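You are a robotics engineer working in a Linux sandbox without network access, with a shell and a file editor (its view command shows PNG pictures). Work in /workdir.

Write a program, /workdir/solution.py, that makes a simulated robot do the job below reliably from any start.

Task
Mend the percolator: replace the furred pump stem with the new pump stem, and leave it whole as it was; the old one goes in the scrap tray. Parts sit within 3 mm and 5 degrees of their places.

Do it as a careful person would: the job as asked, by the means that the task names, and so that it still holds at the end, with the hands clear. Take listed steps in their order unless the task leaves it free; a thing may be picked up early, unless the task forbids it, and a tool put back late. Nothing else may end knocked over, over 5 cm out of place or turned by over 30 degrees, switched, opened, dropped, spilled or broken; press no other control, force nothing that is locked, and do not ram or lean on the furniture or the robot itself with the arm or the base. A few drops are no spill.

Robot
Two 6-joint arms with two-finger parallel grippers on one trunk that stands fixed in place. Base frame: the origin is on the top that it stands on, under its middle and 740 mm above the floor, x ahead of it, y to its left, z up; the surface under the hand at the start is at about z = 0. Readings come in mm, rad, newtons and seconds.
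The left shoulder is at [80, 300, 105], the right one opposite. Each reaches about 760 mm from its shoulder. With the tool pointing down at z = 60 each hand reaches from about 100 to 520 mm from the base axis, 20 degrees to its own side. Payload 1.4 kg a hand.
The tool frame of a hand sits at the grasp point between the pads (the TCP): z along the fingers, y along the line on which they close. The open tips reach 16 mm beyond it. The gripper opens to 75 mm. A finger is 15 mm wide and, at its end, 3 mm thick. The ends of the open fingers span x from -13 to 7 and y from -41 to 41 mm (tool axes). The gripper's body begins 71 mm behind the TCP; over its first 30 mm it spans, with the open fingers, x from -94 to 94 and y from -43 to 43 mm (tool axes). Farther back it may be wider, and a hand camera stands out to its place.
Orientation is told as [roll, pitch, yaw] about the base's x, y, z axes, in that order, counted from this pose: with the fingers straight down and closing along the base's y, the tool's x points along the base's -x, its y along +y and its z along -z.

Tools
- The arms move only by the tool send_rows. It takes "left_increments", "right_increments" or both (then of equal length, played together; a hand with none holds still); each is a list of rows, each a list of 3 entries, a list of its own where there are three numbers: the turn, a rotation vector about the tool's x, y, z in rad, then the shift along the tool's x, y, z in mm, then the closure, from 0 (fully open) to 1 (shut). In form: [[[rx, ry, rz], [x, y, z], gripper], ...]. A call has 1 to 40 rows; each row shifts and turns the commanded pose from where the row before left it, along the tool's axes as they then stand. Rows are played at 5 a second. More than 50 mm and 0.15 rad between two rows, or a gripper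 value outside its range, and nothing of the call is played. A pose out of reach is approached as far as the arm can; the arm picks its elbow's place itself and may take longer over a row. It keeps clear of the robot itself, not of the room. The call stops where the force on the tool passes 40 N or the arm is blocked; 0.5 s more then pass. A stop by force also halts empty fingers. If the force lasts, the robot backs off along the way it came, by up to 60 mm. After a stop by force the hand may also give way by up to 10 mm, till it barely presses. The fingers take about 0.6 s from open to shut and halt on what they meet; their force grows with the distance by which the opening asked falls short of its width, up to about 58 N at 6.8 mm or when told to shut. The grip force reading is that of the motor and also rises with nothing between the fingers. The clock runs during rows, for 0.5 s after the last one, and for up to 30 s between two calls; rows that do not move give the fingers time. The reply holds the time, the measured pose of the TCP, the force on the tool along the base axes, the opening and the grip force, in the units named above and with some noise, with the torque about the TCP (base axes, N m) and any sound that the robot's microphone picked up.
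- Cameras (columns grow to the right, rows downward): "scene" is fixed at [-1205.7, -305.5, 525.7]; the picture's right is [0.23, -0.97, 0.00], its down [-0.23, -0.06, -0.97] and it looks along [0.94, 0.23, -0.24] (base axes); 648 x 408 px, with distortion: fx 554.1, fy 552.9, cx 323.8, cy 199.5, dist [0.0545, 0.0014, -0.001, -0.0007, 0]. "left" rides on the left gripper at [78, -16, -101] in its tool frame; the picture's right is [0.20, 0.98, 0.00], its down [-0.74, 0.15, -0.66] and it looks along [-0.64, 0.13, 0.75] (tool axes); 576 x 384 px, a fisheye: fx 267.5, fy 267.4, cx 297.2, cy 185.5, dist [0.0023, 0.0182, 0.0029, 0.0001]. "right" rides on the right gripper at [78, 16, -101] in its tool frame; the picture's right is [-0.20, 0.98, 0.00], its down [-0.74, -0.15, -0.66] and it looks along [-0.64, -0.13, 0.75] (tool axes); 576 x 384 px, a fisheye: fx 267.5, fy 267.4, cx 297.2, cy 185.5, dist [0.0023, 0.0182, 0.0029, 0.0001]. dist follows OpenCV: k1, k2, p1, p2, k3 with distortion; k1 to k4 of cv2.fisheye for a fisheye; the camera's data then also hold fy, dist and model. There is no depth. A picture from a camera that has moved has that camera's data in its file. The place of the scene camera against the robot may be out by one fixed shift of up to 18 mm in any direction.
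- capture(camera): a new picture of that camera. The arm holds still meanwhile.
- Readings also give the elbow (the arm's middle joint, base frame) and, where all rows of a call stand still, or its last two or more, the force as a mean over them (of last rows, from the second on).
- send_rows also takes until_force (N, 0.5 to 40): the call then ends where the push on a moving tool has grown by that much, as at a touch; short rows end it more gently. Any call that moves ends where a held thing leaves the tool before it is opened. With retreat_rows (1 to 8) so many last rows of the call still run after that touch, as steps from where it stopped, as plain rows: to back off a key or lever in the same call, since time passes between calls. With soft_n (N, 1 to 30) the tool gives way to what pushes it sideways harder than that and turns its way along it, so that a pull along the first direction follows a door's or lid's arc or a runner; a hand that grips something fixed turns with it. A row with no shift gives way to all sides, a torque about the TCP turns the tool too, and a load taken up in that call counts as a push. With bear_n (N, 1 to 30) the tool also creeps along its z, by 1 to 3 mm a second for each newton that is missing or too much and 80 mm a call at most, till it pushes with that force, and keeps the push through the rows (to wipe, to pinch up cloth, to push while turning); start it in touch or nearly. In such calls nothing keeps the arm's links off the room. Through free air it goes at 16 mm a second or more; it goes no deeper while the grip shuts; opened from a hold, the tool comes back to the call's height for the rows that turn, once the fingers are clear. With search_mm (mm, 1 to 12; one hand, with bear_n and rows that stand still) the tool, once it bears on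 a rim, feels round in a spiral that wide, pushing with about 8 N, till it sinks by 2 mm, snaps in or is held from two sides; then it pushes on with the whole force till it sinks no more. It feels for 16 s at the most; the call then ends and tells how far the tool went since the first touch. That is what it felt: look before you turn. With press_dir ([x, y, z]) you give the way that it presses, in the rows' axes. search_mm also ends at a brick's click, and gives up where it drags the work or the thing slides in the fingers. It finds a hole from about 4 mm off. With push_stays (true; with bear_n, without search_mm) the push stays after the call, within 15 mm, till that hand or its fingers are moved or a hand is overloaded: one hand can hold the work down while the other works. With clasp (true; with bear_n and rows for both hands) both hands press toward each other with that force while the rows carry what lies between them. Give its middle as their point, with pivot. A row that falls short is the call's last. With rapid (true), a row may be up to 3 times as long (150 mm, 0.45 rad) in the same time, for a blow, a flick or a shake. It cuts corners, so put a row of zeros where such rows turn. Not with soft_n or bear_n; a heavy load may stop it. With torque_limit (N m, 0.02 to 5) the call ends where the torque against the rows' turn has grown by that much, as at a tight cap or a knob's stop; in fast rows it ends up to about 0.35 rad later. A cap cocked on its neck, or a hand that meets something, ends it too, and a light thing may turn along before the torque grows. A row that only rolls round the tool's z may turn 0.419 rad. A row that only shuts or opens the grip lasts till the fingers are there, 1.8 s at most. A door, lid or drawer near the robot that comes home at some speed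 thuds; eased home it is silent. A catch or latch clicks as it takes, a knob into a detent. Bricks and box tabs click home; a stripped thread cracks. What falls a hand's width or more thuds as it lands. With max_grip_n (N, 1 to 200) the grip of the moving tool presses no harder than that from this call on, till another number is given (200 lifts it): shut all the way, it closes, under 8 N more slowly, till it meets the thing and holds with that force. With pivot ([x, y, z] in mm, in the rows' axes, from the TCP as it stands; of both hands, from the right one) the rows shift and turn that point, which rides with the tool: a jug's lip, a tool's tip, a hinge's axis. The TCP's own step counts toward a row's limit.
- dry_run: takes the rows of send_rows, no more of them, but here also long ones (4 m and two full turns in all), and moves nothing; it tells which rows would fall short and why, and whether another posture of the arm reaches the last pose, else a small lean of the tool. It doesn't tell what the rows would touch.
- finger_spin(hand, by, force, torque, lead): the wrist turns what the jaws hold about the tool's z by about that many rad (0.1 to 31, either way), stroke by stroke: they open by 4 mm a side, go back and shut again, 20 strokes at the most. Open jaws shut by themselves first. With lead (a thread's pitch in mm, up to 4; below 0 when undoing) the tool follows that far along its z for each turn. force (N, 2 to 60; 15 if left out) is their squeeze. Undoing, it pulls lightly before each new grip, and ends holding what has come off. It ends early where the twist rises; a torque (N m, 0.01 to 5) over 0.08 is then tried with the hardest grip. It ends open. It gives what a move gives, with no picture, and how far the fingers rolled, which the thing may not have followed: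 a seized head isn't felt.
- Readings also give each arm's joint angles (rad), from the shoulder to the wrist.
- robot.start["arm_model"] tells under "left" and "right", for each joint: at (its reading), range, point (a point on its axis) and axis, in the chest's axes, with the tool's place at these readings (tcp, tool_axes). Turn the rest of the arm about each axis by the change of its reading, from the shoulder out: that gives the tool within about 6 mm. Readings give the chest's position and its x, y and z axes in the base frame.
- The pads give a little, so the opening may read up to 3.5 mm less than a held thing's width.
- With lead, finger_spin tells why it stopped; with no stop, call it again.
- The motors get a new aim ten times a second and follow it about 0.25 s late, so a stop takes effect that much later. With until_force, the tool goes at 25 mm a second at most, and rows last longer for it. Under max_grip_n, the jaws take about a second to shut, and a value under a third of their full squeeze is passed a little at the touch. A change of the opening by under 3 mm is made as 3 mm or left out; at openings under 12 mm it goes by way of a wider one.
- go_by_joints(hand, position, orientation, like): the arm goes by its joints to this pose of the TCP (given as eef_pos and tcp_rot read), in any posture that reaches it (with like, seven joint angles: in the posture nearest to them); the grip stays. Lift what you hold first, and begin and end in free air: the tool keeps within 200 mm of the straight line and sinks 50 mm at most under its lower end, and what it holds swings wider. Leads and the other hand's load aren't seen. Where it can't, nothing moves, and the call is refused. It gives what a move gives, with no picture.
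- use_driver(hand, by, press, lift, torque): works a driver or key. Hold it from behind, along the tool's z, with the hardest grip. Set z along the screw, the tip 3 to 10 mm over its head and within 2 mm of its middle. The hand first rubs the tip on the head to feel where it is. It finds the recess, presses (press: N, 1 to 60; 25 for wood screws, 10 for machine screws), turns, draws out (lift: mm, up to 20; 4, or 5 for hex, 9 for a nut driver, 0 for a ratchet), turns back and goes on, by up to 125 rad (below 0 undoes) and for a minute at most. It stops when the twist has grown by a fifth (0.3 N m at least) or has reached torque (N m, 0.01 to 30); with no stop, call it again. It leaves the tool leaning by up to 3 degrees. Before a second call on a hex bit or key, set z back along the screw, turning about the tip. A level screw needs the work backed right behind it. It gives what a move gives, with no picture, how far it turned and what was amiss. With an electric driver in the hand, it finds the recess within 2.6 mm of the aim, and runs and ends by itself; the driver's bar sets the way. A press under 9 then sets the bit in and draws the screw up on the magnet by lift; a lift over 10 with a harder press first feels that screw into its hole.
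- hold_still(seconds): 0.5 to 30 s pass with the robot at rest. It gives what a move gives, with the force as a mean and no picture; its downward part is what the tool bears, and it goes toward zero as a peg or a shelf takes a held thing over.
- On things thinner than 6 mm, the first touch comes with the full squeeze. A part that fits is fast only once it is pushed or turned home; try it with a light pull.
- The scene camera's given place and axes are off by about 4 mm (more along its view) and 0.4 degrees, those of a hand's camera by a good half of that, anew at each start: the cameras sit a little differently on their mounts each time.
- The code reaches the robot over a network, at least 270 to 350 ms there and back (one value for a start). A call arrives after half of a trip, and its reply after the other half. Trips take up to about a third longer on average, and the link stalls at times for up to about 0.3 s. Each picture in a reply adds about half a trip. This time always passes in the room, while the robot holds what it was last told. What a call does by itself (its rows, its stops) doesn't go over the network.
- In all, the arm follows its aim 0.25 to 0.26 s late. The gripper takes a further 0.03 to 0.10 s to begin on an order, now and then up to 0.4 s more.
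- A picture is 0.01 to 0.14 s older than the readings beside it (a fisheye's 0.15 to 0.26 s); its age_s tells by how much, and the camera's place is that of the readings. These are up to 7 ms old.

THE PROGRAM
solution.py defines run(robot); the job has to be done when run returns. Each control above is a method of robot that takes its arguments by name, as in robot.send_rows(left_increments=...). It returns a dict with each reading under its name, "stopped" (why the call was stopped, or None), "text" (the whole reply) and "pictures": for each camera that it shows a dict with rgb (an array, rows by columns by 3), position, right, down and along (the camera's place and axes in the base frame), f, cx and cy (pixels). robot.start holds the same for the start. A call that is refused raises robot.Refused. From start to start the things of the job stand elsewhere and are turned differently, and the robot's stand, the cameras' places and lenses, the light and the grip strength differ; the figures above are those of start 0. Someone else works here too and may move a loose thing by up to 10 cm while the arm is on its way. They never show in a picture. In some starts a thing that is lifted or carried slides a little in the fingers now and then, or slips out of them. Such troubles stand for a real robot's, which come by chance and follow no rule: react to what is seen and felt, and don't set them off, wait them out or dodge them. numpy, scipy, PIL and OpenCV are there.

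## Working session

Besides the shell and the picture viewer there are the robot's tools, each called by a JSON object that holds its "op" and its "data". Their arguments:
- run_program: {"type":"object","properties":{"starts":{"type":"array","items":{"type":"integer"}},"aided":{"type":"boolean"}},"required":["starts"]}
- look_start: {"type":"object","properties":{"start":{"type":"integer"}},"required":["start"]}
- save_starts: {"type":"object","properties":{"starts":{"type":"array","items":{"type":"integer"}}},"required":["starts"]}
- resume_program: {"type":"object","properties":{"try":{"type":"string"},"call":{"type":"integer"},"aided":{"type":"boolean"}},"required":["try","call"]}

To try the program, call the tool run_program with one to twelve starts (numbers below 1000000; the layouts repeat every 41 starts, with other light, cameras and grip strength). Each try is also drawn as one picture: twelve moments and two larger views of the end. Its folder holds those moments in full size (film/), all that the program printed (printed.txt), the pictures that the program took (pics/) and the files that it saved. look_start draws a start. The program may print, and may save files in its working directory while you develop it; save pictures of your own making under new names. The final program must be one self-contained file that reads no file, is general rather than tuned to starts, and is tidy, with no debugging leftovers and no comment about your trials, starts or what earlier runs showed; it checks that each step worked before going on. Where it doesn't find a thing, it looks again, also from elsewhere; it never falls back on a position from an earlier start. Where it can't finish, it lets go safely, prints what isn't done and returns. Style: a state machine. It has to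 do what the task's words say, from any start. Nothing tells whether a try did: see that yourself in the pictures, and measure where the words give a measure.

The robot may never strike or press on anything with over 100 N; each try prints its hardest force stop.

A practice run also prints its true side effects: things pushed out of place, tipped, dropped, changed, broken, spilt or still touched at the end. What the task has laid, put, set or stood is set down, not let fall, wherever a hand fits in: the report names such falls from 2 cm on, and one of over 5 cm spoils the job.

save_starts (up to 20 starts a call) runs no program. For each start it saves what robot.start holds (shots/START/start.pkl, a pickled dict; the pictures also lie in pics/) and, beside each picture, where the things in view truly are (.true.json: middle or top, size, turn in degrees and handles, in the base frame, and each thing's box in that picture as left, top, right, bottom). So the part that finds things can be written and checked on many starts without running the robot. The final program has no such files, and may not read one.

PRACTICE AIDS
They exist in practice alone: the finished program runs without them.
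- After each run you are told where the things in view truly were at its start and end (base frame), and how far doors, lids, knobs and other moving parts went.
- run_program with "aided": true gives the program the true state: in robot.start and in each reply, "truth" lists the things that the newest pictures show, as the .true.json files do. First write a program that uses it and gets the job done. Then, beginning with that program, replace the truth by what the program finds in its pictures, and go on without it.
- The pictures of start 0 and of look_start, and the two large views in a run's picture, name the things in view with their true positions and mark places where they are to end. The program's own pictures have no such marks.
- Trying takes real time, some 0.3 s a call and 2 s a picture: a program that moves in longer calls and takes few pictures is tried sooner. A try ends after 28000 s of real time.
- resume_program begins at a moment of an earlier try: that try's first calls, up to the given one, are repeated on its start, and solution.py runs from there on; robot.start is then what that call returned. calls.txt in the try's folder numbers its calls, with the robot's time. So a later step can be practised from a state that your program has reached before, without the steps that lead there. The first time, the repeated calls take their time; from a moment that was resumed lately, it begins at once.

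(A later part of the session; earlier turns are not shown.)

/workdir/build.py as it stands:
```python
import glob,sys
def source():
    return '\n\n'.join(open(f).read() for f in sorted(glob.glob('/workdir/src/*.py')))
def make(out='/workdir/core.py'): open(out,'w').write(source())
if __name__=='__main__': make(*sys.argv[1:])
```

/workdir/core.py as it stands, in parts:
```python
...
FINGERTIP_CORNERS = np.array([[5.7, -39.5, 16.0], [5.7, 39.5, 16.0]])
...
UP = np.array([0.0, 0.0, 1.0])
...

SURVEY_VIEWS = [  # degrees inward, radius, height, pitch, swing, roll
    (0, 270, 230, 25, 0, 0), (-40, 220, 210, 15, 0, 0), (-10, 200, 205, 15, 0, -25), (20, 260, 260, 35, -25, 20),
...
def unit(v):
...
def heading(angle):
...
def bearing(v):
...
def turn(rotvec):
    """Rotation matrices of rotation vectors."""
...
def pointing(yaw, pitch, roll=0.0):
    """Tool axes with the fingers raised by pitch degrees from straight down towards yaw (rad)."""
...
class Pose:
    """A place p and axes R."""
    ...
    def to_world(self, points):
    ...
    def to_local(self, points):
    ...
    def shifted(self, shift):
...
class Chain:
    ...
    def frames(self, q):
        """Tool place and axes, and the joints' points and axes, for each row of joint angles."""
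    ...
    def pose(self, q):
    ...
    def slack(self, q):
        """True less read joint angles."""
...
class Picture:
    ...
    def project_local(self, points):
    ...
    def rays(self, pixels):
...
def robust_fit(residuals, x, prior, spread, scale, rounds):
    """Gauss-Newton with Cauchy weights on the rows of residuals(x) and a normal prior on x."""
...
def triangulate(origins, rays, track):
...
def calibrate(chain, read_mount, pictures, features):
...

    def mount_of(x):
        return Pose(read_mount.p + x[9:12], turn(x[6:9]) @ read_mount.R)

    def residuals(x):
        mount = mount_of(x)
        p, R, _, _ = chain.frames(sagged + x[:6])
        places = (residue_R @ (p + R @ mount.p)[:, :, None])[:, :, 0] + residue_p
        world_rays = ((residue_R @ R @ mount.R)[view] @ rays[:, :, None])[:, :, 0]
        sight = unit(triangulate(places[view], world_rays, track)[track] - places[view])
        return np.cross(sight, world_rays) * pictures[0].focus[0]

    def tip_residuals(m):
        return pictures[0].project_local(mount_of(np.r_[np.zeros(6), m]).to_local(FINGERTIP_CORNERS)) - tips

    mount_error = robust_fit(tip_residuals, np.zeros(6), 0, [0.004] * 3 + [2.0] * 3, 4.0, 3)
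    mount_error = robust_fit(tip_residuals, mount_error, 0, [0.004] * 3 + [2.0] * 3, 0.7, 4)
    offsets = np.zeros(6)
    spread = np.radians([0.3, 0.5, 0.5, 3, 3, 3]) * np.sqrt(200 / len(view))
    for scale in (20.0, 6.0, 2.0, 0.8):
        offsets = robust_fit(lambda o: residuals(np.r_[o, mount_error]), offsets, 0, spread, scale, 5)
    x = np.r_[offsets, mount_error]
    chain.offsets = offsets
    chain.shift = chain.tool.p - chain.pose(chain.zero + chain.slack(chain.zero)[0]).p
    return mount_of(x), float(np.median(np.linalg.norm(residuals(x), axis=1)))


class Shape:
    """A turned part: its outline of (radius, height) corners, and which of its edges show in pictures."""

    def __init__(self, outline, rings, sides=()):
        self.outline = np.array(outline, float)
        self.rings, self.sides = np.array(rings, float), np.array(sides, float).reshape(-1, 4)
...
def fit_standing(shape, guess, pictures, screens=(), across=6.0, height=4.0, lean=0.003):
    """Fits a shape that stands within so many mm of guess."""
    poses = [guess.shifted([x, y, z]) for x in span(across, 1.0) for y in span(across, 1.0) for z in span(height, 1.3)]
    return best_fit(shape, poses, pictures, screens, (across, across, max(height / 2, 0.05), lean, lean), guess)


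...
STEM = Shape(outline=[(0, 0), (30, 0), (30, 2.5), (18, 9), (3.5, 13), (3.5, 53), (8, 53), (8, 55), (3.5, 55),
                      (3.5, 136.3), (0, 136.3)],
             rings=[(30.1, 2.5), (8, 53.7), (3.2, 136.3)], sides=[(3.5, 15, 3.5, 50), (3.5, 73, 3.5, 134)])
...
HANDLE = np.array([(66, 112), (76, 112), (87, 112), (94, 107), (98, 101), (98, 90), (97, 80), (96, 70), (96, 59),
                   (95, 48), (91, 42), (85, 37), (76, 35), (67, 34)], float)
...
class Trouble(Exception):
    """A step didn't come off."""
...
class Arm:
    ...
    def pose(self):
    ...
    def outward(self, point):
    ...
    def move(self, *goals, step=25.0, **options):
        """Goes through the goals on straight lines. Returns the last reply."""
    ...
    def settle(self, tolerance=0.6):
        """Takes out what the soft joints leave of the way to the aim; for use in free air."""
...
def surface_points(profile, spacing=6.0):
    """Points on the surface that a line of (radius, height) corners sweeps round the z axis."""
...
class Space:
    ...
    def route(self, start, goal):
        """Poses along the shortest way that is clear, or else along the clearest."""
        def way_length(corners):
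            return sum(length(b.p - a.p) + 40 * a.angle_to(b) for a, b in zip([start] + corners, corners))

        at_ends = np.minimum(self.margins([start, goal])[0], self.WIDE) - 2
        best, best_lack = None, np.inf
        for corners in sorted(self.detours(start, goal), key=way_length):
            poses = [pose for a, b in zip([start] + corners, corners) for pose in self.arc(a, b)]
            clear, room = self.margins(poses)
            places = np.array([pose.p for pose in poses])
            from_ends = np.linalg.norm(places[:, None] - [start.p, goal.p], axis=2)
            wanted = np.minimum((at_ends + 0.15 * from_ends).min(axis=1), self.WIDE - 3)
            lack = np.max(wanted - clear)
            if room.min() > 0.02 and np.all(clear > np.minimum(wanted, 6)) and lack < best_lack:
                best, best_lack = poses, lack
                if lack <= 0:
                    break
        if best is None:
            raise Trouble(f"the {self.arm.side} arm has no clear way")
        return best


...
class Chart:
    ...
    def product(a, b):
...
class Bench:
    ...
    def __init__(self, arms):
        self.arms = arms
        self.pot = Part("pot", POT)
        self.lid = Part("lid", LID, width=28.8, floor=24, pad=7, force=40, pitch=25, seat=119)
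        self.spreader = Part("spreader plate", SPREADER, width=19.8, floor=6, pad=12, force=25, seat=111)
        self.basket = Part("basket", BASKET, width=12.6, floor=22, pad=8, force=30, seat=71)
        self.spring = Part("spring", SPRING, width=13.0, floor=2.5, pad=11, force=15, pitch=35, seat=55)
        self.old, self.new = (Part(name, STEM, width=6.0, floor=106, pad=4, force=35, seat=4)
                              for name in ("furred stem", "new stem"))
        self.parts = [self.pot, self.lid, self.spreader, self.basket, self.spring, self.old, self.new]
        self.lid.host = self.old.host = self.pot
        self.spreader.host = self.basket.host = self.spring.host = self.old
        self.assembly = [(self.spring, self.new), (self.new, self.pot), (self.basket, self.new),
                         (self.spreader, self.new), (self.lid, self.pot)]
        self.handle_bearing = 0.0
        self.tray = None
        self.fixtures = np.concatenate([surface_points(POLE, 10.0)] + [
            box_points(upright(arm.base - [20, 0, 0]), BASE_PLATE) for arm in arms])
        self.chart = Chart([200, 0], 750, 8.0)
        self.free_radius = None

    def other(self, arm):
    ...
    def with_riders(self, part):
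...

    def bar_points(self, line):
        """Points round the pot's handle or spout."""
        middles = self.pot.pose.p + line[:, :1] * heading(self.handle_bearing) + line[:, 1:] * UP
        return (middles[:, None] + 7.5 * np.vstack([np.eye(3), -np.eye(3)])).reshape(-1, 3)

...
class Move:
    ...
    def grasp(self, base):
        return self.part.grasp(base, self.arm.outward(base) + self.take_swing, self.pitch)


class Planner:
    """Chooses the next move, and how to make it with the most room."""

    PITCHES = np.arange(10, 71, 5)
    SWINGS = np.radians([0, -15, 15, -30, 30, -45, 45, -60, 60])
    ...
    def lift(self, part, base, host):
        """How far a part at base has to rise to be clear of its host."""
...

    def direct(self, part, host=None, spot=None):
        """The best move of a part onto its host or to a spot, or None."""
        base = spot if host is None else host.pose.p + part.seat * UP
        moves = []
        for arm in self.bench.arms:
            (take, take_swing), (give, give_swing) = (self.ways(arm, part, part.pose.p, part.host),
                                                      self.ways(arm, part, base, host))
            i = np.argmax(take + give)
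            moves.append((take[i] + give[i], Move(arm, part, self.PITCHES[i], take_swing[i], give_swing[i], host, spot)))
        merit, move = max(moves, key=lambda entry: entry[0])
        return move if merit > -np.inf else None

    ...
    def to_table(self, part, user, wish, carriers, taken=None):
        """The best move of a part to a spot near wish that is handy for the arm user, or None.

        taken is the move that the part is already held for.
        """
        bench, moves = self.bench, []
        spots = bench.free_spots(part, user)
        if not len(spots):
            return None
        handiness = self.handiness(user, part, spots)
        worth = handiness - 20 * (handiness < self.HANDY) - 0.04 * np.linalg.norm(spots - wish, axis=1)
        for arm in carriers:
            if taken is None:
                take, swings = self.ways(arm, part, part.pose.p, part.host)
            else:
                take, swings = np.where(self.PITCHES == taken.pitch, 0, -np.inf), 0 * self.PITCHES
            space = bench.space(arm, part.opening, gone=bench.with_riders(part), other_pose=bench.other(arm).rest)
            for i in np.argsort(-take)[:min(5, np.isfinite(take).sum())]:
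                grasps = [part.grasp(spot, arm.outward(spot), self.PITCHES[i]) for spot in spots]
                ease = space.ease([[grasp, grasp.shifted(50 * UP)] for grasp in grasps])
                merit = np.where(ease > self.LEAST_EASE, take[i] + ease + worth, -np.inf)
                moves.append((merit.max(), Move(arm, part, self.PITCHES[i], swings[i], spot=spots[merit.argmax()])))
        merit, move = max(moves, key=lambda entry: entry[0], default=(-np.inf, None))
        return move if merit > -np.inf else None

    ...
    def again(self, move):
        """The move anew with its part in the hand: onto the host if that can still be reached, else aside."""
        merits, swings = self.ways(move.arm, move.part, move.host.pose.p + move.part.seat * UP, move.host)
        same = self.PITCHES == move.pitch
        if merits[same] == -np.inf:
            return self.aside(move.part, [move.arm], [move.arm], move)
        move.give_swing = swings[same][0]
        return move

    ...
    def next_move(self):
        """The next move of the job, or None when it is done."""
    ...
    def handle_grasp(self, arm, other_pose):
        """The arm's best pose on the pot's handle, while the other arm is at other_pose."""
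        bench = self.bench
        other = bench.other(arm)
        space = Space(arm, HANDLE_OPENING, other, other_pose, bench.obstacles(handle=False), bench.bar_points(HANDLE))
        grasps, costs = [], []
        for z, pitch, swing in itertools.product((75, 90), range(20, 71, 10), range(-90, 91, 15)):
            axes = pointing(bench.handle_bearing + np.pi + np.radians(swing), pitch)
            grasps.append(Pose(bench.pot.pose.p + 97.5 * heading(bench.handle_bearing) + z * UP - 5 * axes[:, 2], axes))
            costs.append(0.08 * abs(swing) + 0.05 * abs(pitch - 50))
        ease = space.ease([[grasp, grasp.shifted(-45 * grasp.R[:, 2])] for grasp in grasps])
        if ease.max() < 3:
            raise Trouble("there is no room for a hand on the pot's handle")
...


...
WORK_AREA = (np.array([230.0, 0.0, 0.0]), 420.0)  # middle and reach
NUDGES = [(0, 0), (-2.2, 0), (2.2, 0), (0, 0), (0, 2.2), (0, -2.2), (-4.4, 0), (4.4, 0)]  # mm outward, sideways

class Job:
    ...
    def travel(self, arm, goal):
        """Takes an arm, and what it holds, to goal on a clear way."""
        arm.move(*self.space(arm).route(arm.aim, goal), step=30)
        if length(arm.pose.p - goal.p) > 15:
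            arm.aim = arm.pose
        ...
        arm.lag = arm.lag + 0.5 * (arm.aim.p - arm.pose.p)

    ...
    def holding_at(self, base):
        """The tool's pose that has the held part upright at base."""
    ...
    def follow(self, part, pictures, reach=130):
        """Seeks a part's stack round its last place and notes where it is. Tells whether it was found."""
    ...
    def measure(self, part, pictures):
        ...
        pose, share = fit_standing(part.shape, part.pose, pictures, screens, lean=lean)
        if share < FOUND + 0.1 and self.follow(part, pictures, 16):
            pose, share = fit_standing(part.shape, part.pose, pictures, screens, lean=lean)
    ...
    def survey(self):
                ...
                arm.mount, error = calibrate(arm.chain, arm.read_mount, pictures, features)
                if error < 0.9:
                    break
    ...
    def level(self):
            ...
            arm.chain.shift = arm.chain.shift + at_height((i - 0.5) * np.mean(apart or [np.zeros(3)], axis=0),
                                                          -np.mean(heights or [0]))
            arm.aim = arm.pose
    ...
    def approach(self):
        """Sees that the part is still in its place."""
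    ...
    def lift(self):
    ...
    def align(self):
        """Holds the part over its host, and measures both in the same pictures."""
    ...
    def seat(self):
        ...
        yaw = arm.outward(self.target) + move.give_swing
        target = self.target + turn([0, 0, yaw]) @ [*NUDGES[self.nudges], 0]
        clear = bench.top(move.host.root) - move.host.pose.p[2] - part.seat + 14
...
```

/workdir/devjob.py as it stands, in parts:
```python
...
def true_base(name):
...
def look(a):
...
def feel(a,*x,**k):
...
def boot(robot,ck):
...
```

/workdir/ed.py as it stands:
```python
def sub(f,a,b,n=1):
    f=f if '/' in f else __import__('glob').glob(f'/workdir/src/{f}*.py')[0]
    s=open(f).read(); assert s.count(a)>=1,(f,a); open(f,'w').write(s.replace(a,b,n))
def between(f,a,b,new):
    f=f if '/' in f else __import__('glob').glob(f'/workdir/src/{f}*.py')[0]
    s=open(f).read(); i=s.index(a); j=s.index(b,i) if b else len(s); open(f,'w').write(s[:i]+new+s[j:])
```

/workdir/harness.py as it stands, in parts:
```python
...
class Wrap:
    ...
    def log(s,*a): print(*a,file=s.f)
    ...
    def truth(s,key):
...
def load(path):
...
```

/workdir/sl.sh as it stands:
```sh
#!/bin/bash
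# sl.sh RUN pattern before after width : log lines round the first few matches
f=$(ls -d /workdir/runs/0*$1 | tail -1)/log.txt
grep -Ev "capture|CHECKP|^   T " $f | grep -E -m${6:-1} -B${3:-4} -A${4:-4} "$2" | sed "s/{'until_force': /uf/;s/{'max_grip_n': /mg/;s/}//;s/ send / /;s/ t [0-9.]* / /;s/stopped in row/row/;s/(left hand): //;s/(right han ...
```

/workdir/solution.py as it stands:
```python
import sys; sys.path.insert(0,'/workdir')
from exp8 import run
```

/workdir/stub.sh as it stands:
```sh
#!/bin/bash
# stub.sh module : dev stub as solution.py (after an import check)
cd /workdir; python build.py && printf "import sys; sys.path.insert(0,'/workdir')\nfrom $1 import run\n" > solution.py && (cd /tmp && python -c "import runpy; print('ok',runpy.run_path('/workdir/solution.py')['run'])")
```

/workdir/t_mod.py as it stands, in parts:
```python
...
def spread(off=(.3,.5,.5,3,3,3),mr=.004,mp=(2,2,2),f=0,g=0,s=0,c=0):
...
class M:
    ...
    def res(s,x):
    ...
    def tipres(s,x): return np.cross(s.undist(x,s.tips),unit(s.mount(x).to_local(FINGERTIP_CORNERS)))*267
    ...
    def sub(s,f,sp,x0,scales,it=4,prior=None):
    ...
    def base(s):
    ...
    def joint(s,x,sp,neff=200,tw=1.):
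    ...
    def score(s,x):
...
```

```bash
cd /workdir && cat > t_pp.py <<'E'
from t_mod import *
print(len(D))
for key in D:
    m=M(key); x=m.base(); e,px,_=m.score(x)
    if px<0.42 and e<3.6: continue
    r=np.linalg.norm(m.res(x),axis=1); v=m.F[0]
    print(key,'rms %.1f px %.2f'%(e,px),'tips',m.tipres(x).round(1).ravel(),'mount',np.degrees(x[6:9]).round(2),x[9:12].round(1))
    print('    n',np.bincount(v),'per pic',np.array([np.median(r[v==i]) if (v==i).any() else 0 for i in range(v.max()+1)]))
    xj=m.joint(x,spread(mp=(2,2,4)),200,1); print('    joint rms %.1f px %.2f'%m.score(xj)[:2],'mount',np.degrees(xj[6:9]).round(2),xj[9:12].round(1),'tips',m.tipres(xj).round(1).ravel(),np.degrees(xj[:6]-x[:6]).round(1))
E
python t_pp.py
```

```text
21
025_start1l rms 4.3 px 0.44 tips [-0.1 -0.1 -0.   0.2  0.9  0. ] mount [-0.04 -0.   -0.06] [ 1.7  0.5 -1.3]
    n [103  28  30  99  94 112 127  57 104 132] per pic [0.36 0.61 0.28 0.38 0.41 0.52 0.36 0.53 0.36 0.77]
    joint rms 4.3 px 0.32 mount [ 0.01  0.29 -0.03] [ 1.1  1.6 -6.1] tips [-1.2  3.3  0.3 -0.1 -0.4 -0. ] [-0.   0.5  0.3 -1.3 -0.1 -0.1]
027_start15l rms 4.7 px 0.73 tips [ 4.  -7.7 -0.4  1.4  2.6 -0.1] mount [-0.01  0.05 -0.02] [ 0.9 -1.3 -0.9]
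    n [ 96  37  34 111  94  91 132  62  82 138] per pic [0.71 0.85 0.78 1.07 0.7  1.62 0.49 0.78 0.43 0.77]
    joint rms 3.9 px 0.35 mount [ 0.02  0.14 -0.01] [ -0.2  -1.  -10.5] tips [ 0.7 -0.8  0.  -0.2 -0.   0.1] [-0.   0.8  0.3 -1.9 -0.1 -0.4]
027_start19l rms 2.2 px 0.44 tips [-0.1 -0.5 -0.1  0.   0.2  0. ] mount [ 0.03 -0.01 -0.  ] [-0.9  0.4 -1.8]
    n [132  57  59 137  99 103 148  74  66 180] per pic [0.25 0.21 0.41 0.49 0.7  0.44 0.43 0.42 0.35 0.68]
    joint rms 2.6 px 0.37 mount [ 0.17 -0.11 -0.07] [ 0.4  0.7 -5.7] tips [-0.5 -0.4 -0.2 -0.  -3.3 -0.3] [ 0.   0.3  0.3 -0.7  0.1 -0.1]
027_start24l rms 3.9 px 0.34 tips [-0.3 -0.1 -0.1  0.2  0.1 -0.1] mount [ 0.03 -0.03 -0.05] [-0.2  0.9 -0.1]
    n [ 82  41  44 115  70  69 100  43  52 116] per pic [0.36 0.24 0.67 0.38 0.71 0.22 0.23 0.49 0.27 0.32]
    joint rms 3.7 px 0.33 mount [ 0.04  0.   -0.07] [ 0.1  1.2 -1.2] tips [-0.2  0.  -0.   0.5 -0.8 -0.2] [-0.   0.1  0.  -0.2  0.   0. ]
025_start10l rms 3.6 px 0.41 tips [-0.6 -0.5 -0.3  0.2  0.1 -0. ] mount [ 0.07 -0.04 -0.02] [-1.7  1.1 -0.6]
    n [111   0  22  84  70 118 114  63  94 101] per pic [0.15 0.   0.07 0.19 0.77 0.52 0.48 1.05 0.23 0.42]
    joint rms 4.1 px 0.24 mount [ 0.34 -0.14 -0.01] [-0.7  1.  -4.1] tips [-1.7  0.6 -0.3 -0.6 -2.  -0.1] [-0.   0.3 -0.  -0.4  0.  -0.3]
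025_start17l rms 5.8 px 0.39 tips [ 0.  0.  0.  0. -0. -0.] mount [-0.    0.02 -0.  ] [ 0.3 -0.8  0.2]
    n [121  84  90 150 135  31  93 135  36 208] per pic [0.36 0.31 0.56 0.37 0.45 1.29 0.4  0.5  0.78 0.24]
    joint rms 5.8 px 0.30 mount [ 0.13 -0.22  0.02] [ 0.6 -1.1 -0.1] tips [ 0.4  0.3  0.2  0.3  0.1 -0.1] [ 0.  -0.1 -0.   0.2  0.1 -0.1]
027_start20l rms 3.1 px 0.44 tips [ 0.2 -0.1  0.  -0.8  4.6  0.6] mount [-0.02  0.07 -0.  ] [ 0.8 -2.  -1. ]
    n [113 114  88 196 125  68 155  98  56 202] per pic [0.44 0.26 0.72 0.49 0.76 0.72 0.27 0.63 0.45 0.35]
    joint rms 3.3 px 0.32 mount [-0.08  0.03 -0.  ] [ 1.7 -0.9 -5. ] tips [ 0.9  0.3  0.3  0.6  1.1 -0.1] [-0.   0.3  0.2 -0.8  0.   0.1]
```

```bash
cd /workdir && cat > t_pp2.py <<'E'
from t_mod import *
def base2(s,mp,scales):
    sp=spread(mp=mp); sp[:6]=0; x=s.sub(s.tipres,sp,np.zeros(N),scales)
    sp=spread()*np.sqrt(200/len(s.u)); sp[6:]=0; return s.sub(s.res,sp,x,(20,6,2,.8),3)
R=[]
for key in list(D)[int(sys.argv[1])::2]:
    m=M(key); X=[m.base(),base2(m,(2,2,6),(8,3,1.5))]
    X.append(m.joint(X[1],spread(mp=(2,2,6)),200,4)); X.append(m.joint(X[1],spread(mp=(2,2,6)),200,1))
    S=[m.score(x) for x in X]; R.append([s[0] for s in S])
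    print(key[1:].replace('start',''),' | '.join('%.1f/%.2f z%.1f tip%.1f'%(*s[:2],x[11],np.abs(m.tipres(x)).max()) for s,x in zip(S,X)))
print(np.mean(R,0))
E
python t_pp2.py 0 > v/a.txt & python t_pp2.py 1 > v/b.txt; wait; cat v/a.txt v/b.txt
```

```text
25_1l 4.3/0.44 z-1.3 tip0.9 | 4.3/0.43 z-1.8 tip0.6 | 4.6/0.36 z-3.8 tip1.1 | 4.3/0.32 z-6.3 tip3.5
25_4l 2.8/0.39 z-0.5 tip1.5 | 2.8/0.38 z-0.7 tip1.6 | 2.8/0.38 z-1.8 tip0.3 | 2.8/0.36 z-1.8 tip2.8
27_15l 4.7/0.73 z-0.9 tip7.7 | 3.9/0.35 z-8.9 tip1.8 | 3.6/0.35 z-11.3 tip0.3 | 3.8/0.34 z-10.9 tip0.6
27_21l 2.6/0.38 z-1.1 tip2.4 | 2.8/0.34 z-3.2 tip0.5 | 3.0/0.30 z-4.1 tip0.2 | 3.0/0.29 z-4.4 tip0.7
27_27l 2.7/0.34 z-1.9 tip0.6 | 2.7/0.35 z-2.5 tip0.7 | 2.6/0.33 z-2.1 tip0.4 | 2.7/0.32 z-1.5 tip1.3
25_10l 3.6/0.41 z-0.6 tip0.6 | 3.6/0.42 z-0.7 tip0.7 | 3.9/0.27 z-2.1 tip0.5 | 4.1/0.24 z-4.3 tip2.2
25_17l 5.8/0.39 z0.2 tip0.0 | 5.8/0.39 z0.1 tip0.1 | 5.8/0.30 z0.1 tip0.1 | 5.8/0.30 z-0.1 tip0.4
25_9l 3.0/0.28 z-1.0 tip0.4 | 2.9/0.28 z-1.0 tip0.6 | 3.0/0.27 z-1.5 tip0.1 | 2.9/0.26 z-1.6 tip0.6
27_20l 3.1/0.44 z-1.0 tip4.6 | 3.4/0.34 z-5.2 tip0.7 | 3.5/0.35 z-5.6 tip0.3 | 3.4/0.32 z-5.2 tip1.1
27_25l 3.5/0.40 z0.1 tip0.3 | 3.4/0.40 z0.1 tip0.4 | 3.5/0.39 z-0.2 tip0.3 | 3.5/0.39 z-0.8 tip0.6
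27_31l 2.8/0.36 z1.5 tip1.6 | 2.7/0.38 z3.2 tip0.8 | 2.9/0.36 z2.0 tip0.8 | 3.3/0.33 z-0.3 tip2.3
[3.53 3.49 3.56 3.6 ]
25_14l 3.6/0.26 z0.9 tip0.2 | 3.5/0.26 z0.8 tip0.5 | 3.6/0.26 z1.1 tip0.1 | 3.6/0.25 z1.0 tip1.1
25_7l 2.8/0.35 z0.6 tip0.4 | 2.8/0.34 z0.6 tip0.5 | 2.8/0.33 z0.5 tip0.3 | 3.1/0.32 z-0.3 tip1.4
27_19l 2.2/0.44 z-1.8 tip0.5 | 2.2/0.43 z-2.1 tip0.3 | 2.2/0.38 z-3.8 tip1.0 | 2.7/0.37 z-5.9 tip3.5
27_24l 3.9/0.34 z-0.1 tip0.3 | 3.9/0.35 z-0.0 tip0.4 | 3.8/0.34 z-0.5 tip0.2 | 3.7/0.33 z-1.2 tip0.9
27_29l 3.3/0.38 z0.4 tip6.2 | 3.6/0.29 z3.5 tip3.5 | 4.1/0.28 z4.0 tip1.1 | 3.7/0.26 z2.4 tip2.8
25_12l 3.3/0.41 z-2.1 tip0.4 | 3.3/0.41 z-2.6 tip0.2 | 3.2/0.31 z-2.5 tip0.2 | 3.3/0.28 z-2.0 tip1.3
25_5l 2.8/0.27 z-2.4 tip0.5 | 2.8/0.28 z-3.0 tip0.3 | 2.7/0.26 z-3.4 tip0.1 | 2.7/0.25 z-3.4 tip0.3
27_18l 2.9/0.34 z0.8 tip1.5 | 2.9/0.37 z2.0 tip0.7 | 3.1/0.34 z1.6 tip0.4 | 3.1/0.33 z0.6 tip1.5
27_23l 2.9/0.38 z0.1 tip1.4 | 2.9/0.36 z-0.9 tip2.6 | 2.9/0.37 z1.1 tip0.4 | 2.9/0.34 z-0.3 tip2.6
27_28l 3.6/0.35 z0.6 tip1.5 | 3.6/0.35 z1.6 tip1.5 | 3.6/0.27 z0.6 tip0.2 | 3.5/0.28 z0.4 tip0.6
[3.11 3.16 3.21 3.23]
```

```bash
cd /workdir && cat > t_z.py <<'E'
import re,glob,sys,numpy as np
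np.set_printoptions(precision=1,suppress=True)
A=[]
for d in sorted(sum([glob.glob('runs/'+a+'*') for a in sys.argv[1:]],[])):
    R={};st=''
    for l in open(d+'/log.txt'):
        if l.startswith('== '): st=l.split()[1]
        m=re.search(r'(fit_stan|fit_held) (\w+) .* q (\S+) err \[(.*)\] tilt',l)
        if m and float(m[3])>.55 and st in('grasp','align','set_down','lift'): R.setdefault(m[1],[]).append([float(x) for x in m[4].split()])
    if len(R)==2: A.append([np.median(R[k],0) for k in('fit_stan','fit_held')]); print(d[5:],*A[-1])
print(np.median(A,0))
E
python t_z.py 027; for s in 21 27; do ./sl.sh 27_start$s "== take_handle" 0 14 150; done
```

```text
027_start15 [-0.4  1.9  5.7] [5.4 1.2 5.3]
027_start18 [-3.   0.8  1.2] [-1.9  0.8  1.8]
027_start19 [-2.9  0.   2.4] [-1.3 -0.1  3.2]
027_start20 [0.1 1.8 2.1] [2.6 1.2 1.8]
027_start21 [4.3 0.2 0.1] [ 6.2 -1.   0.3]
027_start23 [-4.8  1.2  0. ] [-3.2  1.4  0.3]
027_start24 [-2.5  2.2  2.1] [-0.3  1.   2.5]
027_start25 [-1.1 -0.5  3. ] [ 1.2 -0.8  3.5]
027_start27 [-2.9  0.3  1.6] [-2.   0.3  2.5]
027_start28 [-1.6  0.4  0.6] [ 0.5 -0.2 -1.2]
027_start29 [-3.  -0.6  1.3] [-1.8 -0.5  1.7]
027_start31 [-0.8  1.8  1.9] [0.3 1.9 3. ]
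[[-2.   0.6  1.8]
 [ 0.   0.6  2.1]]
== take_handle call 67
68 l 35  [210.1,15.6,220.6] F [-0.1,0.9,-0.7] w 75.0 0.1
   search_s LID [207.3   4.7 119.5] lean [0. 0.] q 0.93 err [5.3 0.7 0.5] tilt 0
70 r 6 uf6 [161.5,-78.4,90.4] F [-0.9,-0.4,-0.4] w 44.0 0.0
71 r 4 mg30 [161.8,-78.2,89.3] F [-0.8,0.8,0.2] w 17.0 26.6
== grasp call 71
72 l 2  [198.1,0.4,200.5] F [0.3,-0.7,1.0] w 75.0 0.0
   fit_stan LID [215.6   4.3 122.7] lean [-0.  -0.1] q 0.19 err [-3.4  4.3  3.7] tilt 0
   search_s LID [223.5   0.1 119.3] lean [0. 0.] q 0.87 err [4.5 0.1 0.3] tilt 0
   handle 248.7 dark 0.62 err -1.3
   fit_stan LID [223.5   0.2 119.4] lean [ 0.5 -0.1] q 0.85 err [4.5 0.2 0.4] tilt 0
74 l 1  [213.6,-4.4,198.9] F [-0.6,0.5,-0.3] w 53.0 0.1
75 l 6 uf5 [213.9,-4.9,162.7] F [0.2,-1.4,1.4] w 53.0 0.1
76 l 1  [215.2,-4.4,164.2] F [-0.5,0.4,0.2] w 53.0 0.1
77 l 1  [215.1,-4.8,165.7] F [-0.2,-0.1,-0.3] w 53.0 0.0
== take_handle call 48
49 l 24  [330.2,180.6,214.4] F [-0.6,1.0,-1.0] w 74.9 0.1
   search_s LID [330.9 162.9 120.9] lean [0. 0.] q 0.85 err [-1.1  0.9  1.9] tilt 0
51 r 6 uf6 [418.6,105.3,95.2] F [-0.6,-0.8,0.5] w 44.1 0.0
52 r 4 mg30 [418.6,105.9,94.2] F [-1.6,-0.8,0.0] w 16.8 27.1
== grasp call 52
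53 l 2  [330.0,167.7,194.5] F [1.8,0.6,0.9] w 74.9 0.2
   fit_stan LID [324.7 160.2 116.6] lean [-0. -0.] q 0.17 err [-20.3 -20.8  -1.4] tilt 3
   search_s LID [344.6 177.  119.6] lean [0. 0.] q 0.28 err [-0.4 -4.   1.6] tilt 3
!!  grasp Moved("the lid isn't where it was")
== recover call 54
55 r 2  [418.4,106.0,94.9] F [-0.5,-1.4,-0.3] w 43.7 0.1
56 r 4  [426.1,71.7,122.2] F [-1.0,-0.2,0.5] w 43.7 0.0
57 r 40  [336.1,-438.5,187.7] F [0.5,-0.1,-0.6] w 43.7 0.1
58 r 18  [166.5,-481.4,217.4] F [-0.7,0.3,0.7] w 43.7 0.0
```

```bash
cd /workdir && cat > e2.py <<'E'
from ed import *
# calibration
between('20','    def mount_of(x):','',
'''    def mount_of(x):
        return read_mount * Pose(x[3:], turn(x[:3]))

    def residuals(offsets, mount_error):
        mount = mount_of(mount_error)
        p, R, _, _ = chain.frames(sagged + offsets)
        places = (residue_R @ (p + R @ mount.p)[:, :, None])[:, :, 0] + residue_p
        world_rays = ((residue_R @ R @ mount.R)[view] @ rays[:, :, None])[:, :, 0]
        sight = unit(triangulate(places[view], world_rays, track)[track] - places[view])
        return np.cross(sight, world_rays) * pictures[0].focus[0]

    def tip_residuals(mount_error):
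        return pictures[0].project_local(mount_of(mount_error).to_local(FINGERTIP_CORNERS)) - tips

    def error(x):
        return float(np.median(np.linalg.norm(residuals(x[:6], x[6:]), axis=1)))

    spread = np.r_[np.radians([0.3, 0.5, 0.5, 3, 3, 3]), [0.004] * 3, 2.0, 2.0, 6.0]
    kinship = np.sqrt(200 / len(view))  # the features' errors aren't independent
    x = np.zeros(12)
    for scale in (8.0, 3.0, 1.5):
        x[6:] = robust_fit(tip_residuals, x[6:], 0, spread[6:], scale, 4)
    for scale in (20.0, 6.0, 2.0, 0.8):
        x[:6] = robust_fit(lambda offsets: residuals(offsets, x[6:]), x[:6], 0, kinship * spread[:6], scale, 5)
    if error(x) > SOUND_ERROR:
        x = robust_fit(lambda y: np.vstack([residuals(y[:6], y[6:])] + [np.pad(tip_residuals(y[6:]), [(0, 0), (0, 1)])] * 15),
                       x, 0, kinship * spread, 1.0, 6)
    chain.offsets = x[:6]
    chain.shift = chain.tool.p - chain.pose(chain.zero + chain.slack(chain.zero)[0]).p
    return mount_of(x[6:]), error(x)
''')
sub('00','SURVEY_VIEWS = [','SOUND_ERROR = 0.55  # pixels by which features may miss after a good calibration\nSURVEY_VIEWS = [')
sub('60','if error < 0.9:','if error < SOUND_ERROR:')
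sub('60','-np.mean(heights or [0]))','-np.mean(heights or [0]) - FAR_DROP)')
sub('60','NUDGES = [','FAR_DROP = 1.8  # mm by which things look lower from afar than from near by\nAIM = np.array([1.6, 0.9])  # mm outward and inward of its host\'s axis at which a held part is aimed\nNUDGES = [')
sub('50','width=19.8, floor=6, pad=12','width=19.8, floor=3.5, pad=6')
sub('55','''        for z, pitch, swing in itertools.product((75, 90), range(20, 71, 10), range(-90, 91, 15)):
            axes = pointing(bench.handle_bearing + np.pi + np.radians(swing), pitch)
            grasps.append(Pose(bench.pot.pose.p + 97.5 * heading(bench.handle_bearing) + z * UP - 5 * axes[:, 2], axes))
            costs.append(0.08 * abs(swing) + 0.05 * abs(pitch - 50))
''','''        middles = bench.bar_middles(HANDLE)
        for middle, pitch, swing in itertools.product(middles[5:9], range(20, 71, 10), range(-90, 91, 15)):
            axes = pointing(bench.handle_bearing + np.pi + np.radians(swing), pitch)
            grasps.append(Pose(middle - 5 * axes[:, 2], axes))
            x, y, z = grasps[-1].to_local(middles).T
            askew = np.abs(y[(z < 22) & (x < 14) & (x > np.minimum(z, 0) - 20)]).max()
            costs.append(0.05 * abs(swing) + 0.05 * abs(pitch - 50) + 0.05 * abs(middle[2] - 80) + 1.5 * askew)
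''')
sub('50','''    def bar_points(self, line):
        """Points round the pot's handle or spout."""
        middles = self.pot.pose.p + line[:, :1] * heading(self.handle_bearing) + line[:, 1:] * UP
        return (middles[:, None] +''','''    def bar_middles(self, line):
        """Points along the middle of the pot's handle or spout."""
        return self.pot.pose.p + line[:, :1] * heading(self.handle_bearing) + line[:, 1:] * UP

    def bar_points(self, line):
        return (self.bar_middles(line)[:, None] +''')
sub('60','self.follow(part, pictures, 16)','self.follow(part, pictures, 30)')
E
python e2.py; grep -n "inward" src/*.py | head -20; python build.py; python t_plan.py 0 3 21 27 17 15 9 12| grep -o "^[0-9]* [^|]*| h[^|]*"; python - <<'E'
import pickle,numpy as np
m=pickle.load(open('/workdir/shots/0/start.pkl','rb'))['arm_model']['left']; print(np.array(m['range']).round(2).tolist())
E
```

```text
src/00_head.py:34:SURVEY_VIEWS = [  # degrees inward, radius, height, pitch, swing, roll
src/30_arm.py:22:        self.inward = -np.sign(self.base[1])
src/30_arm.py:47:        """A point so many degrees inward from straight ahead of the arm's base."""
src/30_arm.py:48:        return at_height(self.base + radius * heading(self.inward * np.radians(angle)), z)
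src/30_arm.py:51:        """The pose at that spot; swing and roll are degrees inward."""
src/30_arm.py:53:        return Pose(point, pointing(self.outward(point) + self.inward * np.radians(swing), pitch, self.inward * roll))
src/60_job.py:4:AIM = np.array([1.6, 0.9])  # mm outward and inward of its host's axis at which a held part is aimed
0 L:lid>282,461 25 | h60/15 
3 L:lid>257,491 25 | h40/-15 
21 L:lid>257,490 25 | h60/-45 
27 L:lid>257,491 25 | h60/-45 
17 L:lid>257,491 25 | h50/0 
15 L:lid>257,491 25 | h60/15 
9 L:lid>257,490 25 | h60/15 
12 L:lid>257,491 25 | h50/15 
[[-2.58, 3.02], [-1.54, 2.06], [0.0, 0.0], [0.03, 3.05], [-1.54, 1.54], [0.03, 3.11], [-2.06, 2.06]]
```

```bash
cd /workdir && cat > e2.py <<'E'
from ed import *
sub('40','''        if best is None:
            raise Trouble(f"the {self.arm.side} arm has no clear way")
        return best''','''        return best''')
sub('40','"""Poses along the shortest way that is clear, or else along the clearest."""','"""Poses along the shortest way that is clear, or else along the clearest, or None."""')
sub('60','''        arm.move(*self.space(arm).route(arm.aim, goal), step=30)
''','''        route = self.space(arm).route(arm.aim, goal)
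        if route is None:
            raise Trouble(f"the {arm.side} arm has no clear way")
        arm.move(*route, step=30)
''')
sub('55','''        return self.part.grasp(base, self.arm.outward(base) + self.take_swing, self.pitch)
''','''        return self.part.grasp(base, self.arm.outward(base) + self.take_swing, self.pitch)

    @property
    def end(self):
        """Where the part's base is to come."""
        return self.spot if self.host is None else self.host.pose.p + self.part.seat * UP
''')
sub('55','''    def direct(self, part''','''    def passable(self, move, held):
        """Whether there is a way for the hand with the part in it."""
        bench, arm, part = self.bench, move.arm, move.part
        grasp = move.grasp(part.pose.p)
        start = arm.aim if held else grasp.shifted(self.lift(part, part.pose.p, part.host) * UP)
        end = move.end + self.lift(part, move.end, move.host) * UP
        space = bench.space(arm, part.width, gone=bench.with_riders(part), other_pose=bench.other(arm).rest,
                            held=grasp.to_local(part.pose.p + surface_points(part.shape.outline, 12.0)))
        return space.route(start, part.grasp(end, arm.outward(end) + move.give_swing, move.pitch)) is not None

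    def best(self, moves, held=False):
        """The passable one of the (merit, move) pairs that has the most merit, or None."""
        ranked = sorted(moves, key=lambda entry: -entry[0])
        return next((move for merit, move in ranked if merit > -np.inf and self.passable(move, held)), None)

    def direct(self, part''')
sub('55','''        merit, move = max(moves, key=lambda entry: entry[0])
        return move if merit > -np.inf else None''','''        return self.best(moves)''')
sub('55','''        merit, move = max(moves, key=lambda entry: entry[0], default=(-np.inf, None))
        return move if merit > -np.inf else None''','''        return self.best(moves, taken is not None)''')
sub('55','move.host.pose.p + move.part.seat * UP, move.host)','move.end, move.host)')
sub('60','''AIM = np.array([1.6, 0.9])  # mm outward and inward of its host's axis at which a held part is aimed''',
 '''AIM = np.array([1.6, -0.9])  # mm outward and inward of its host's axis at which a held part is aimed''')
sub('60','''        target = self.target + turn([0, 0, yaw]) @ [*NUDGES[self.nudges], 0]''',
'''        target = self.target + turn([0, 0, yaw]) @ [*((AIM + NUDGES[self.nudges]) * [1, arm.inward]), 0]''')
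E
python e2.py; python build.py; (python t_plan.py $(seq 0 2 40) > v/a.txt & python t_plan.py $(seq 1 2 40) > v/b.txt; wait); cat v/a.txt v/b.txt | sort -n | sed 's/L://g;s/ | /|/g' | awk -F'|' '{s=$1; for(i=5;i<=NF;i++) if($i!~/^(bask>new|spre>new|lid>pot)/ || $i~/\//) s=s"|"$i; print s}' | cut -c1-190
```

```text
0 lid>282,461 25|furr>369,321 35|spri>new 35|new >pot 35|furr>212,-141 30 10s
1 lid>257,490 25|furr>257,108 35|spri>new 35|new >pot 35|R:furr>400,-200 30 10s
2 lid>257,491 25|furr>417,170 35|R:new >151,-68 20|spri>new 35|new >pot 35|furr>367,-269 60 11s
3 lid>257,491 25|furr>202,-52 35|R:spri>new 35|new >pot 35|R:furr>311,-226 30 11s
4 lid>257,491 25|furr>431,221 35|spri>new 35/0/15|new >pot 35|furr>400,-200 50 11s
5 lid>282,461 25|furr>369,321 35|spri>new 35|new >pot 35|furr>212,-141 30 10s
6 lid>257,491 25|furr>294,0 35|spri>new 35/15/0|new >pot 35|R:furr>400,-200 30 11s
7 lid>258,490 25|furr>369,278 35|spri>new 35|new >pot 35|furr>350,-150 40 11s
8 lid>257,490 25|furr>339,97 35|new >384,181 40/30/0|spri>new 35|new >pot 35|furr>400,-300 70 21s
9 lid>257,490 25|furr>99,-78 35|spri>new 35/-15/0|new >pot 35|R:furr>400,-200 30 12s
10 lid>257,491 25|furr>232,1 35|new >151,-68 50|spri>new 35|new >pot 35|R:furr>392,-136 30 11s
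11 lid>257,490 25|furr>151,-68 35|spri>new 35|new >pot 35|R:furr>400,-200 30 12s
12 lid>257,491 25|furr>369,321 35|spri>new 35|new >pot 35|furr>400,-200 50 15s
13 lid>257,491 25|R:furr>431,-220 45|R:new >272,-28 30/-30/0|!!VIEW|R:spri>new 35|R:new >pot 45|R:bask>new 30|R:spre>new 30|R:furr>300,-200 30 14s
14 lid>257,491 25|furr>369,278 35|spri>new 35|new >pot 35|furr>400,-200 50 13s
15 lid>257,491 25|furr>369,278 35|spri>new 35|new >pot 35|furr>350,-150 40 14s
16 lid>257,490 25|furr>202,-52 35|R:new >99,-78 30|spri>new 35/0/-15|new >pot 35|R:furr>350,-150 30 13s
17 lid>257,491 25|furr>404,275 35|spri>new 35|new >pot 35|furr>400,-100 35 12s
18 lid>257,490 25|furr>99,-78 35|spri>new 35/-15/0|new >pot 35|R:furr>400,-300 30 12s
20 lid>257,491 25|furr>99,-77 35|spri>new 35|new >pot 35|R:furr>350,-150 30 10s
21 lid>257,490 25|furr>339,97 35|new >351,193 35/15/0|spri>new 35|new >pot 35|R:furr>400,-300 30/15/0 23s
22 lid>257,491 25|furr>431,220 35|new >395,121 35|spri>new 35|new >pot 35|furr>334,-202 45 11s
23 lid>257,490 25|furr>369,278 35|spri>new 35|new >pot 35|furr>297,-110 30 12s
24 lid>257,491 25|furr>404,276 35|new >151,-68 30|spri>new 35|new >pot 35|furr>400,-200 50 12s
25 lid>257,490 25|furr>439,273 35|spri>new 35|new >pot 35|furr>400,-200 50 13s
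26 lid>282,461 25|furr>126,33 35|new >431,220 25|spri>new 35|new >pot 35|furr>177,-106 30 14s
27 lid>257,491 25|furr>293,0 35|spri>new 35|new >pot 35|R:furr>400,-200 30 12s
28 lid>257,491 25|furr>417,170 35|spri>new 35|new >pot 35|R:furr>400,-300 55/30/0 12s
29 lid>257,491 25|furr>431,220 35|spri>new 35|new >pot 35|R:furr>400,-300 60 14s
30 lid>257,490 25|furr>143,-34 35|new >329,357 55|spri>new 35|new >pot 35|R:furr>400,-300 30 16s
31 lid>282,461 25|furr>176,12 35|new >369,278 20|spri>new 35|new >pot 35|furr>212,-141 30 13s
33 lid>257,491 25|furr>334,280 35|spri>new 35|new >pot 35|furr>350,-150 40 14s
34 lid>257,491 25|furr>250,-29 35|R:spri>new 35|new >pot 35|R:furr>400,-100 30 11s
35 lid>257,491 25|furr>202,-52 35|new >397,228 35|spri>new 35|new >pot 35|R:furr>400,-200 30 16s
36 lid>257,491 25|furr>151,-68 35|spri>new 35|new >pot 35|R:furr>400,-200 30 13s
39 lid>258,491 25|furr>152,-68 35|new >417,170 30|spri>new 35|new >pot 35|R:furr>359,-165 30 11s
```

```bash
cd /workdir && grep -E "^== (approach|align|choose)" runs/027_start18/log.txt | sed -n 8,13p; cat > exp9.py <<'E'
from harness import *
import devjob,glob
def run(robot):
    ck=json.load(open('/workdir/conf.json'))['ck']
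    W,J,state=devjob.boot(robot,ck)
    J.move=J.planner.next_move(); move=J.move; arm=move.arm; B=J.bench
    J.approach(); J.grasp()
    def rel(stem):
        p=arm.look(); pose,q=fit_standing(STEM,stem.pose,[p],(),8,5,0.03)
        held=(p.tool*J.grip).p; yaw=bearing(p.tool.R[:,2])
        t=devjob.true_base(stem.name); s=W.truth('spring')['centre'] if any('spring' in n for n in W.T) else None
        return turn([0,0,-yaw])@(held-pose.to_world(55*UP)),'%.2f'%q,'true',None if s is None else turn([0,0,-yaw])@(np.array(s)-t)
    W.log('RES grasp',*rel(B.old))
    J.lift()
    for off in [(0,0),(2,1),(12,0),(-10,0),(2,12),(2,-10),(2,1)]:
        J.align()
        yaw=arm.outward(J.target)+move.give_swing; target=J.target+turn([0,0,yaw])@[*off,0]
        arm.move(J.holding_at(target+95*UP),step=10); arm.settle(1.0)
        s=arm.feel(J.holding_at(target+60*UP),5,4)
        if not s: arm.settle(.5); arm.feel(J.holding_at(target-8*UP),3,2,slack=12)
        W.log('RES',off,'short %.1f'%((arm.pose*J.grip).p[2]-target[2]),*rel(B.new))
        arm.feel(arm.aim.shifted((target[2]+95-(arm.pose*J.grip).p[2])*UP),8,6)
E
./stub.sh exp9
```

```text
== choose call 123
== approach call 123 left spring -> new stem pitch 35 swings [0. 0.]
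== align call 135
== choose call 155
== approach call 155 left new stem -> pot pitch 35 swings [0. 0.]
== align call 165
ok <function run at 0x7f35642a05e0>
```

```bash
cd /workdir && echo '{"ck":"runs/027_start18/ck_123.pkl"}' > conf.json
```

```text
(no output)
```

{"op": "resume_program", "data": {"try": "027_start18", "call": 123, "aided": true}}

```text
start 18: the program ran to its end; ended at 459 s after 94 calls; force stops 0; side effects: perc spring is still touched; picture: runs/030_start18/film.png
truly, at the start (base frame, mm): percolator pot middle [312.0, 83.0, 63.0], turned -102.0 degrees; new pump stem middle [198.0, -86.0, 69.0], turned -137.0 degrees; percolator lid middle [314.0, 89.0, 143.0], turned -102.0 degrees; perc scrap top [400.0, -300.0, 4.0], turned -90.0 degrees; scrap tray middle [400.0, -300.0, 14.0], turned -90.0 degrees; percolator leaflet middle [579.0, 174.0, 133.0], turned -86.0 degrees; coffee can middle [720.0, -500.0, 70.0], turned -100.0 degrees
truly, at the end (base frame, mm): percolator pot middle [308.0, 85.0, 63.0], turned -101.0 degrees; new pump stem middle [205.0, -97.0, 69.0], turned -138.0 degrees; basket spring middle [202.0, -93.0, 156.0], turned -139.0 degrees; grounds basket middle [341.0, 318.0, 20.0], turned -65.0 degrees; furred pump stem middle [105.0, -82.0, 69.0], turned -146.0 degrees; perc scrap top [400.0, -300.0, 4.0], turned -90.0 degrees; scrap tray middle [400.0, -300.0, 14.0], turned -90.0 degrees
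```

```bash
cd /workdir && grep RES runs/030_start18/log.txt; python vf.py 30_start18 4 2 200 $(grep -B2 RES runs/030_start18/log.txt | awk '/capture/{print $1}')
```

```text
RES grasp [ 6.2  1.7 -0.6] 0.92 true [ 0.  0. 63.]
RES (0, 0) short 81.1 [ 4.4  2.5 79.4] 0.81 true [ -0.9   0.3 145. ]
RES (2, 1) short -0.2 [ 3.2  1.1 -1.4] 0.90 true [-0.6  1.3 63. ]
RES (12, 0) short -0.2 [15.5  3.2 -1.9] 0.87 true [11.8  3.1 63. ]
RES (-10, 0) short -0.1 [-12.4   1.7   0.6] 0.88 true [-15.5   1.4  63. ]
RES (2, 12) short 8.3 [23.6 16.9 11.6] 0.43 true [38.  17.3 73. ]
RES (2, -10) short 81.8 [10.1 -8.8 84.8] 0.81 true [  9.4  -9.5 145. ]
RES (2, 1) short 0.5 [ 3.8  0.7 -1.1] 0.86 true [ 0.  0. 64.]
```

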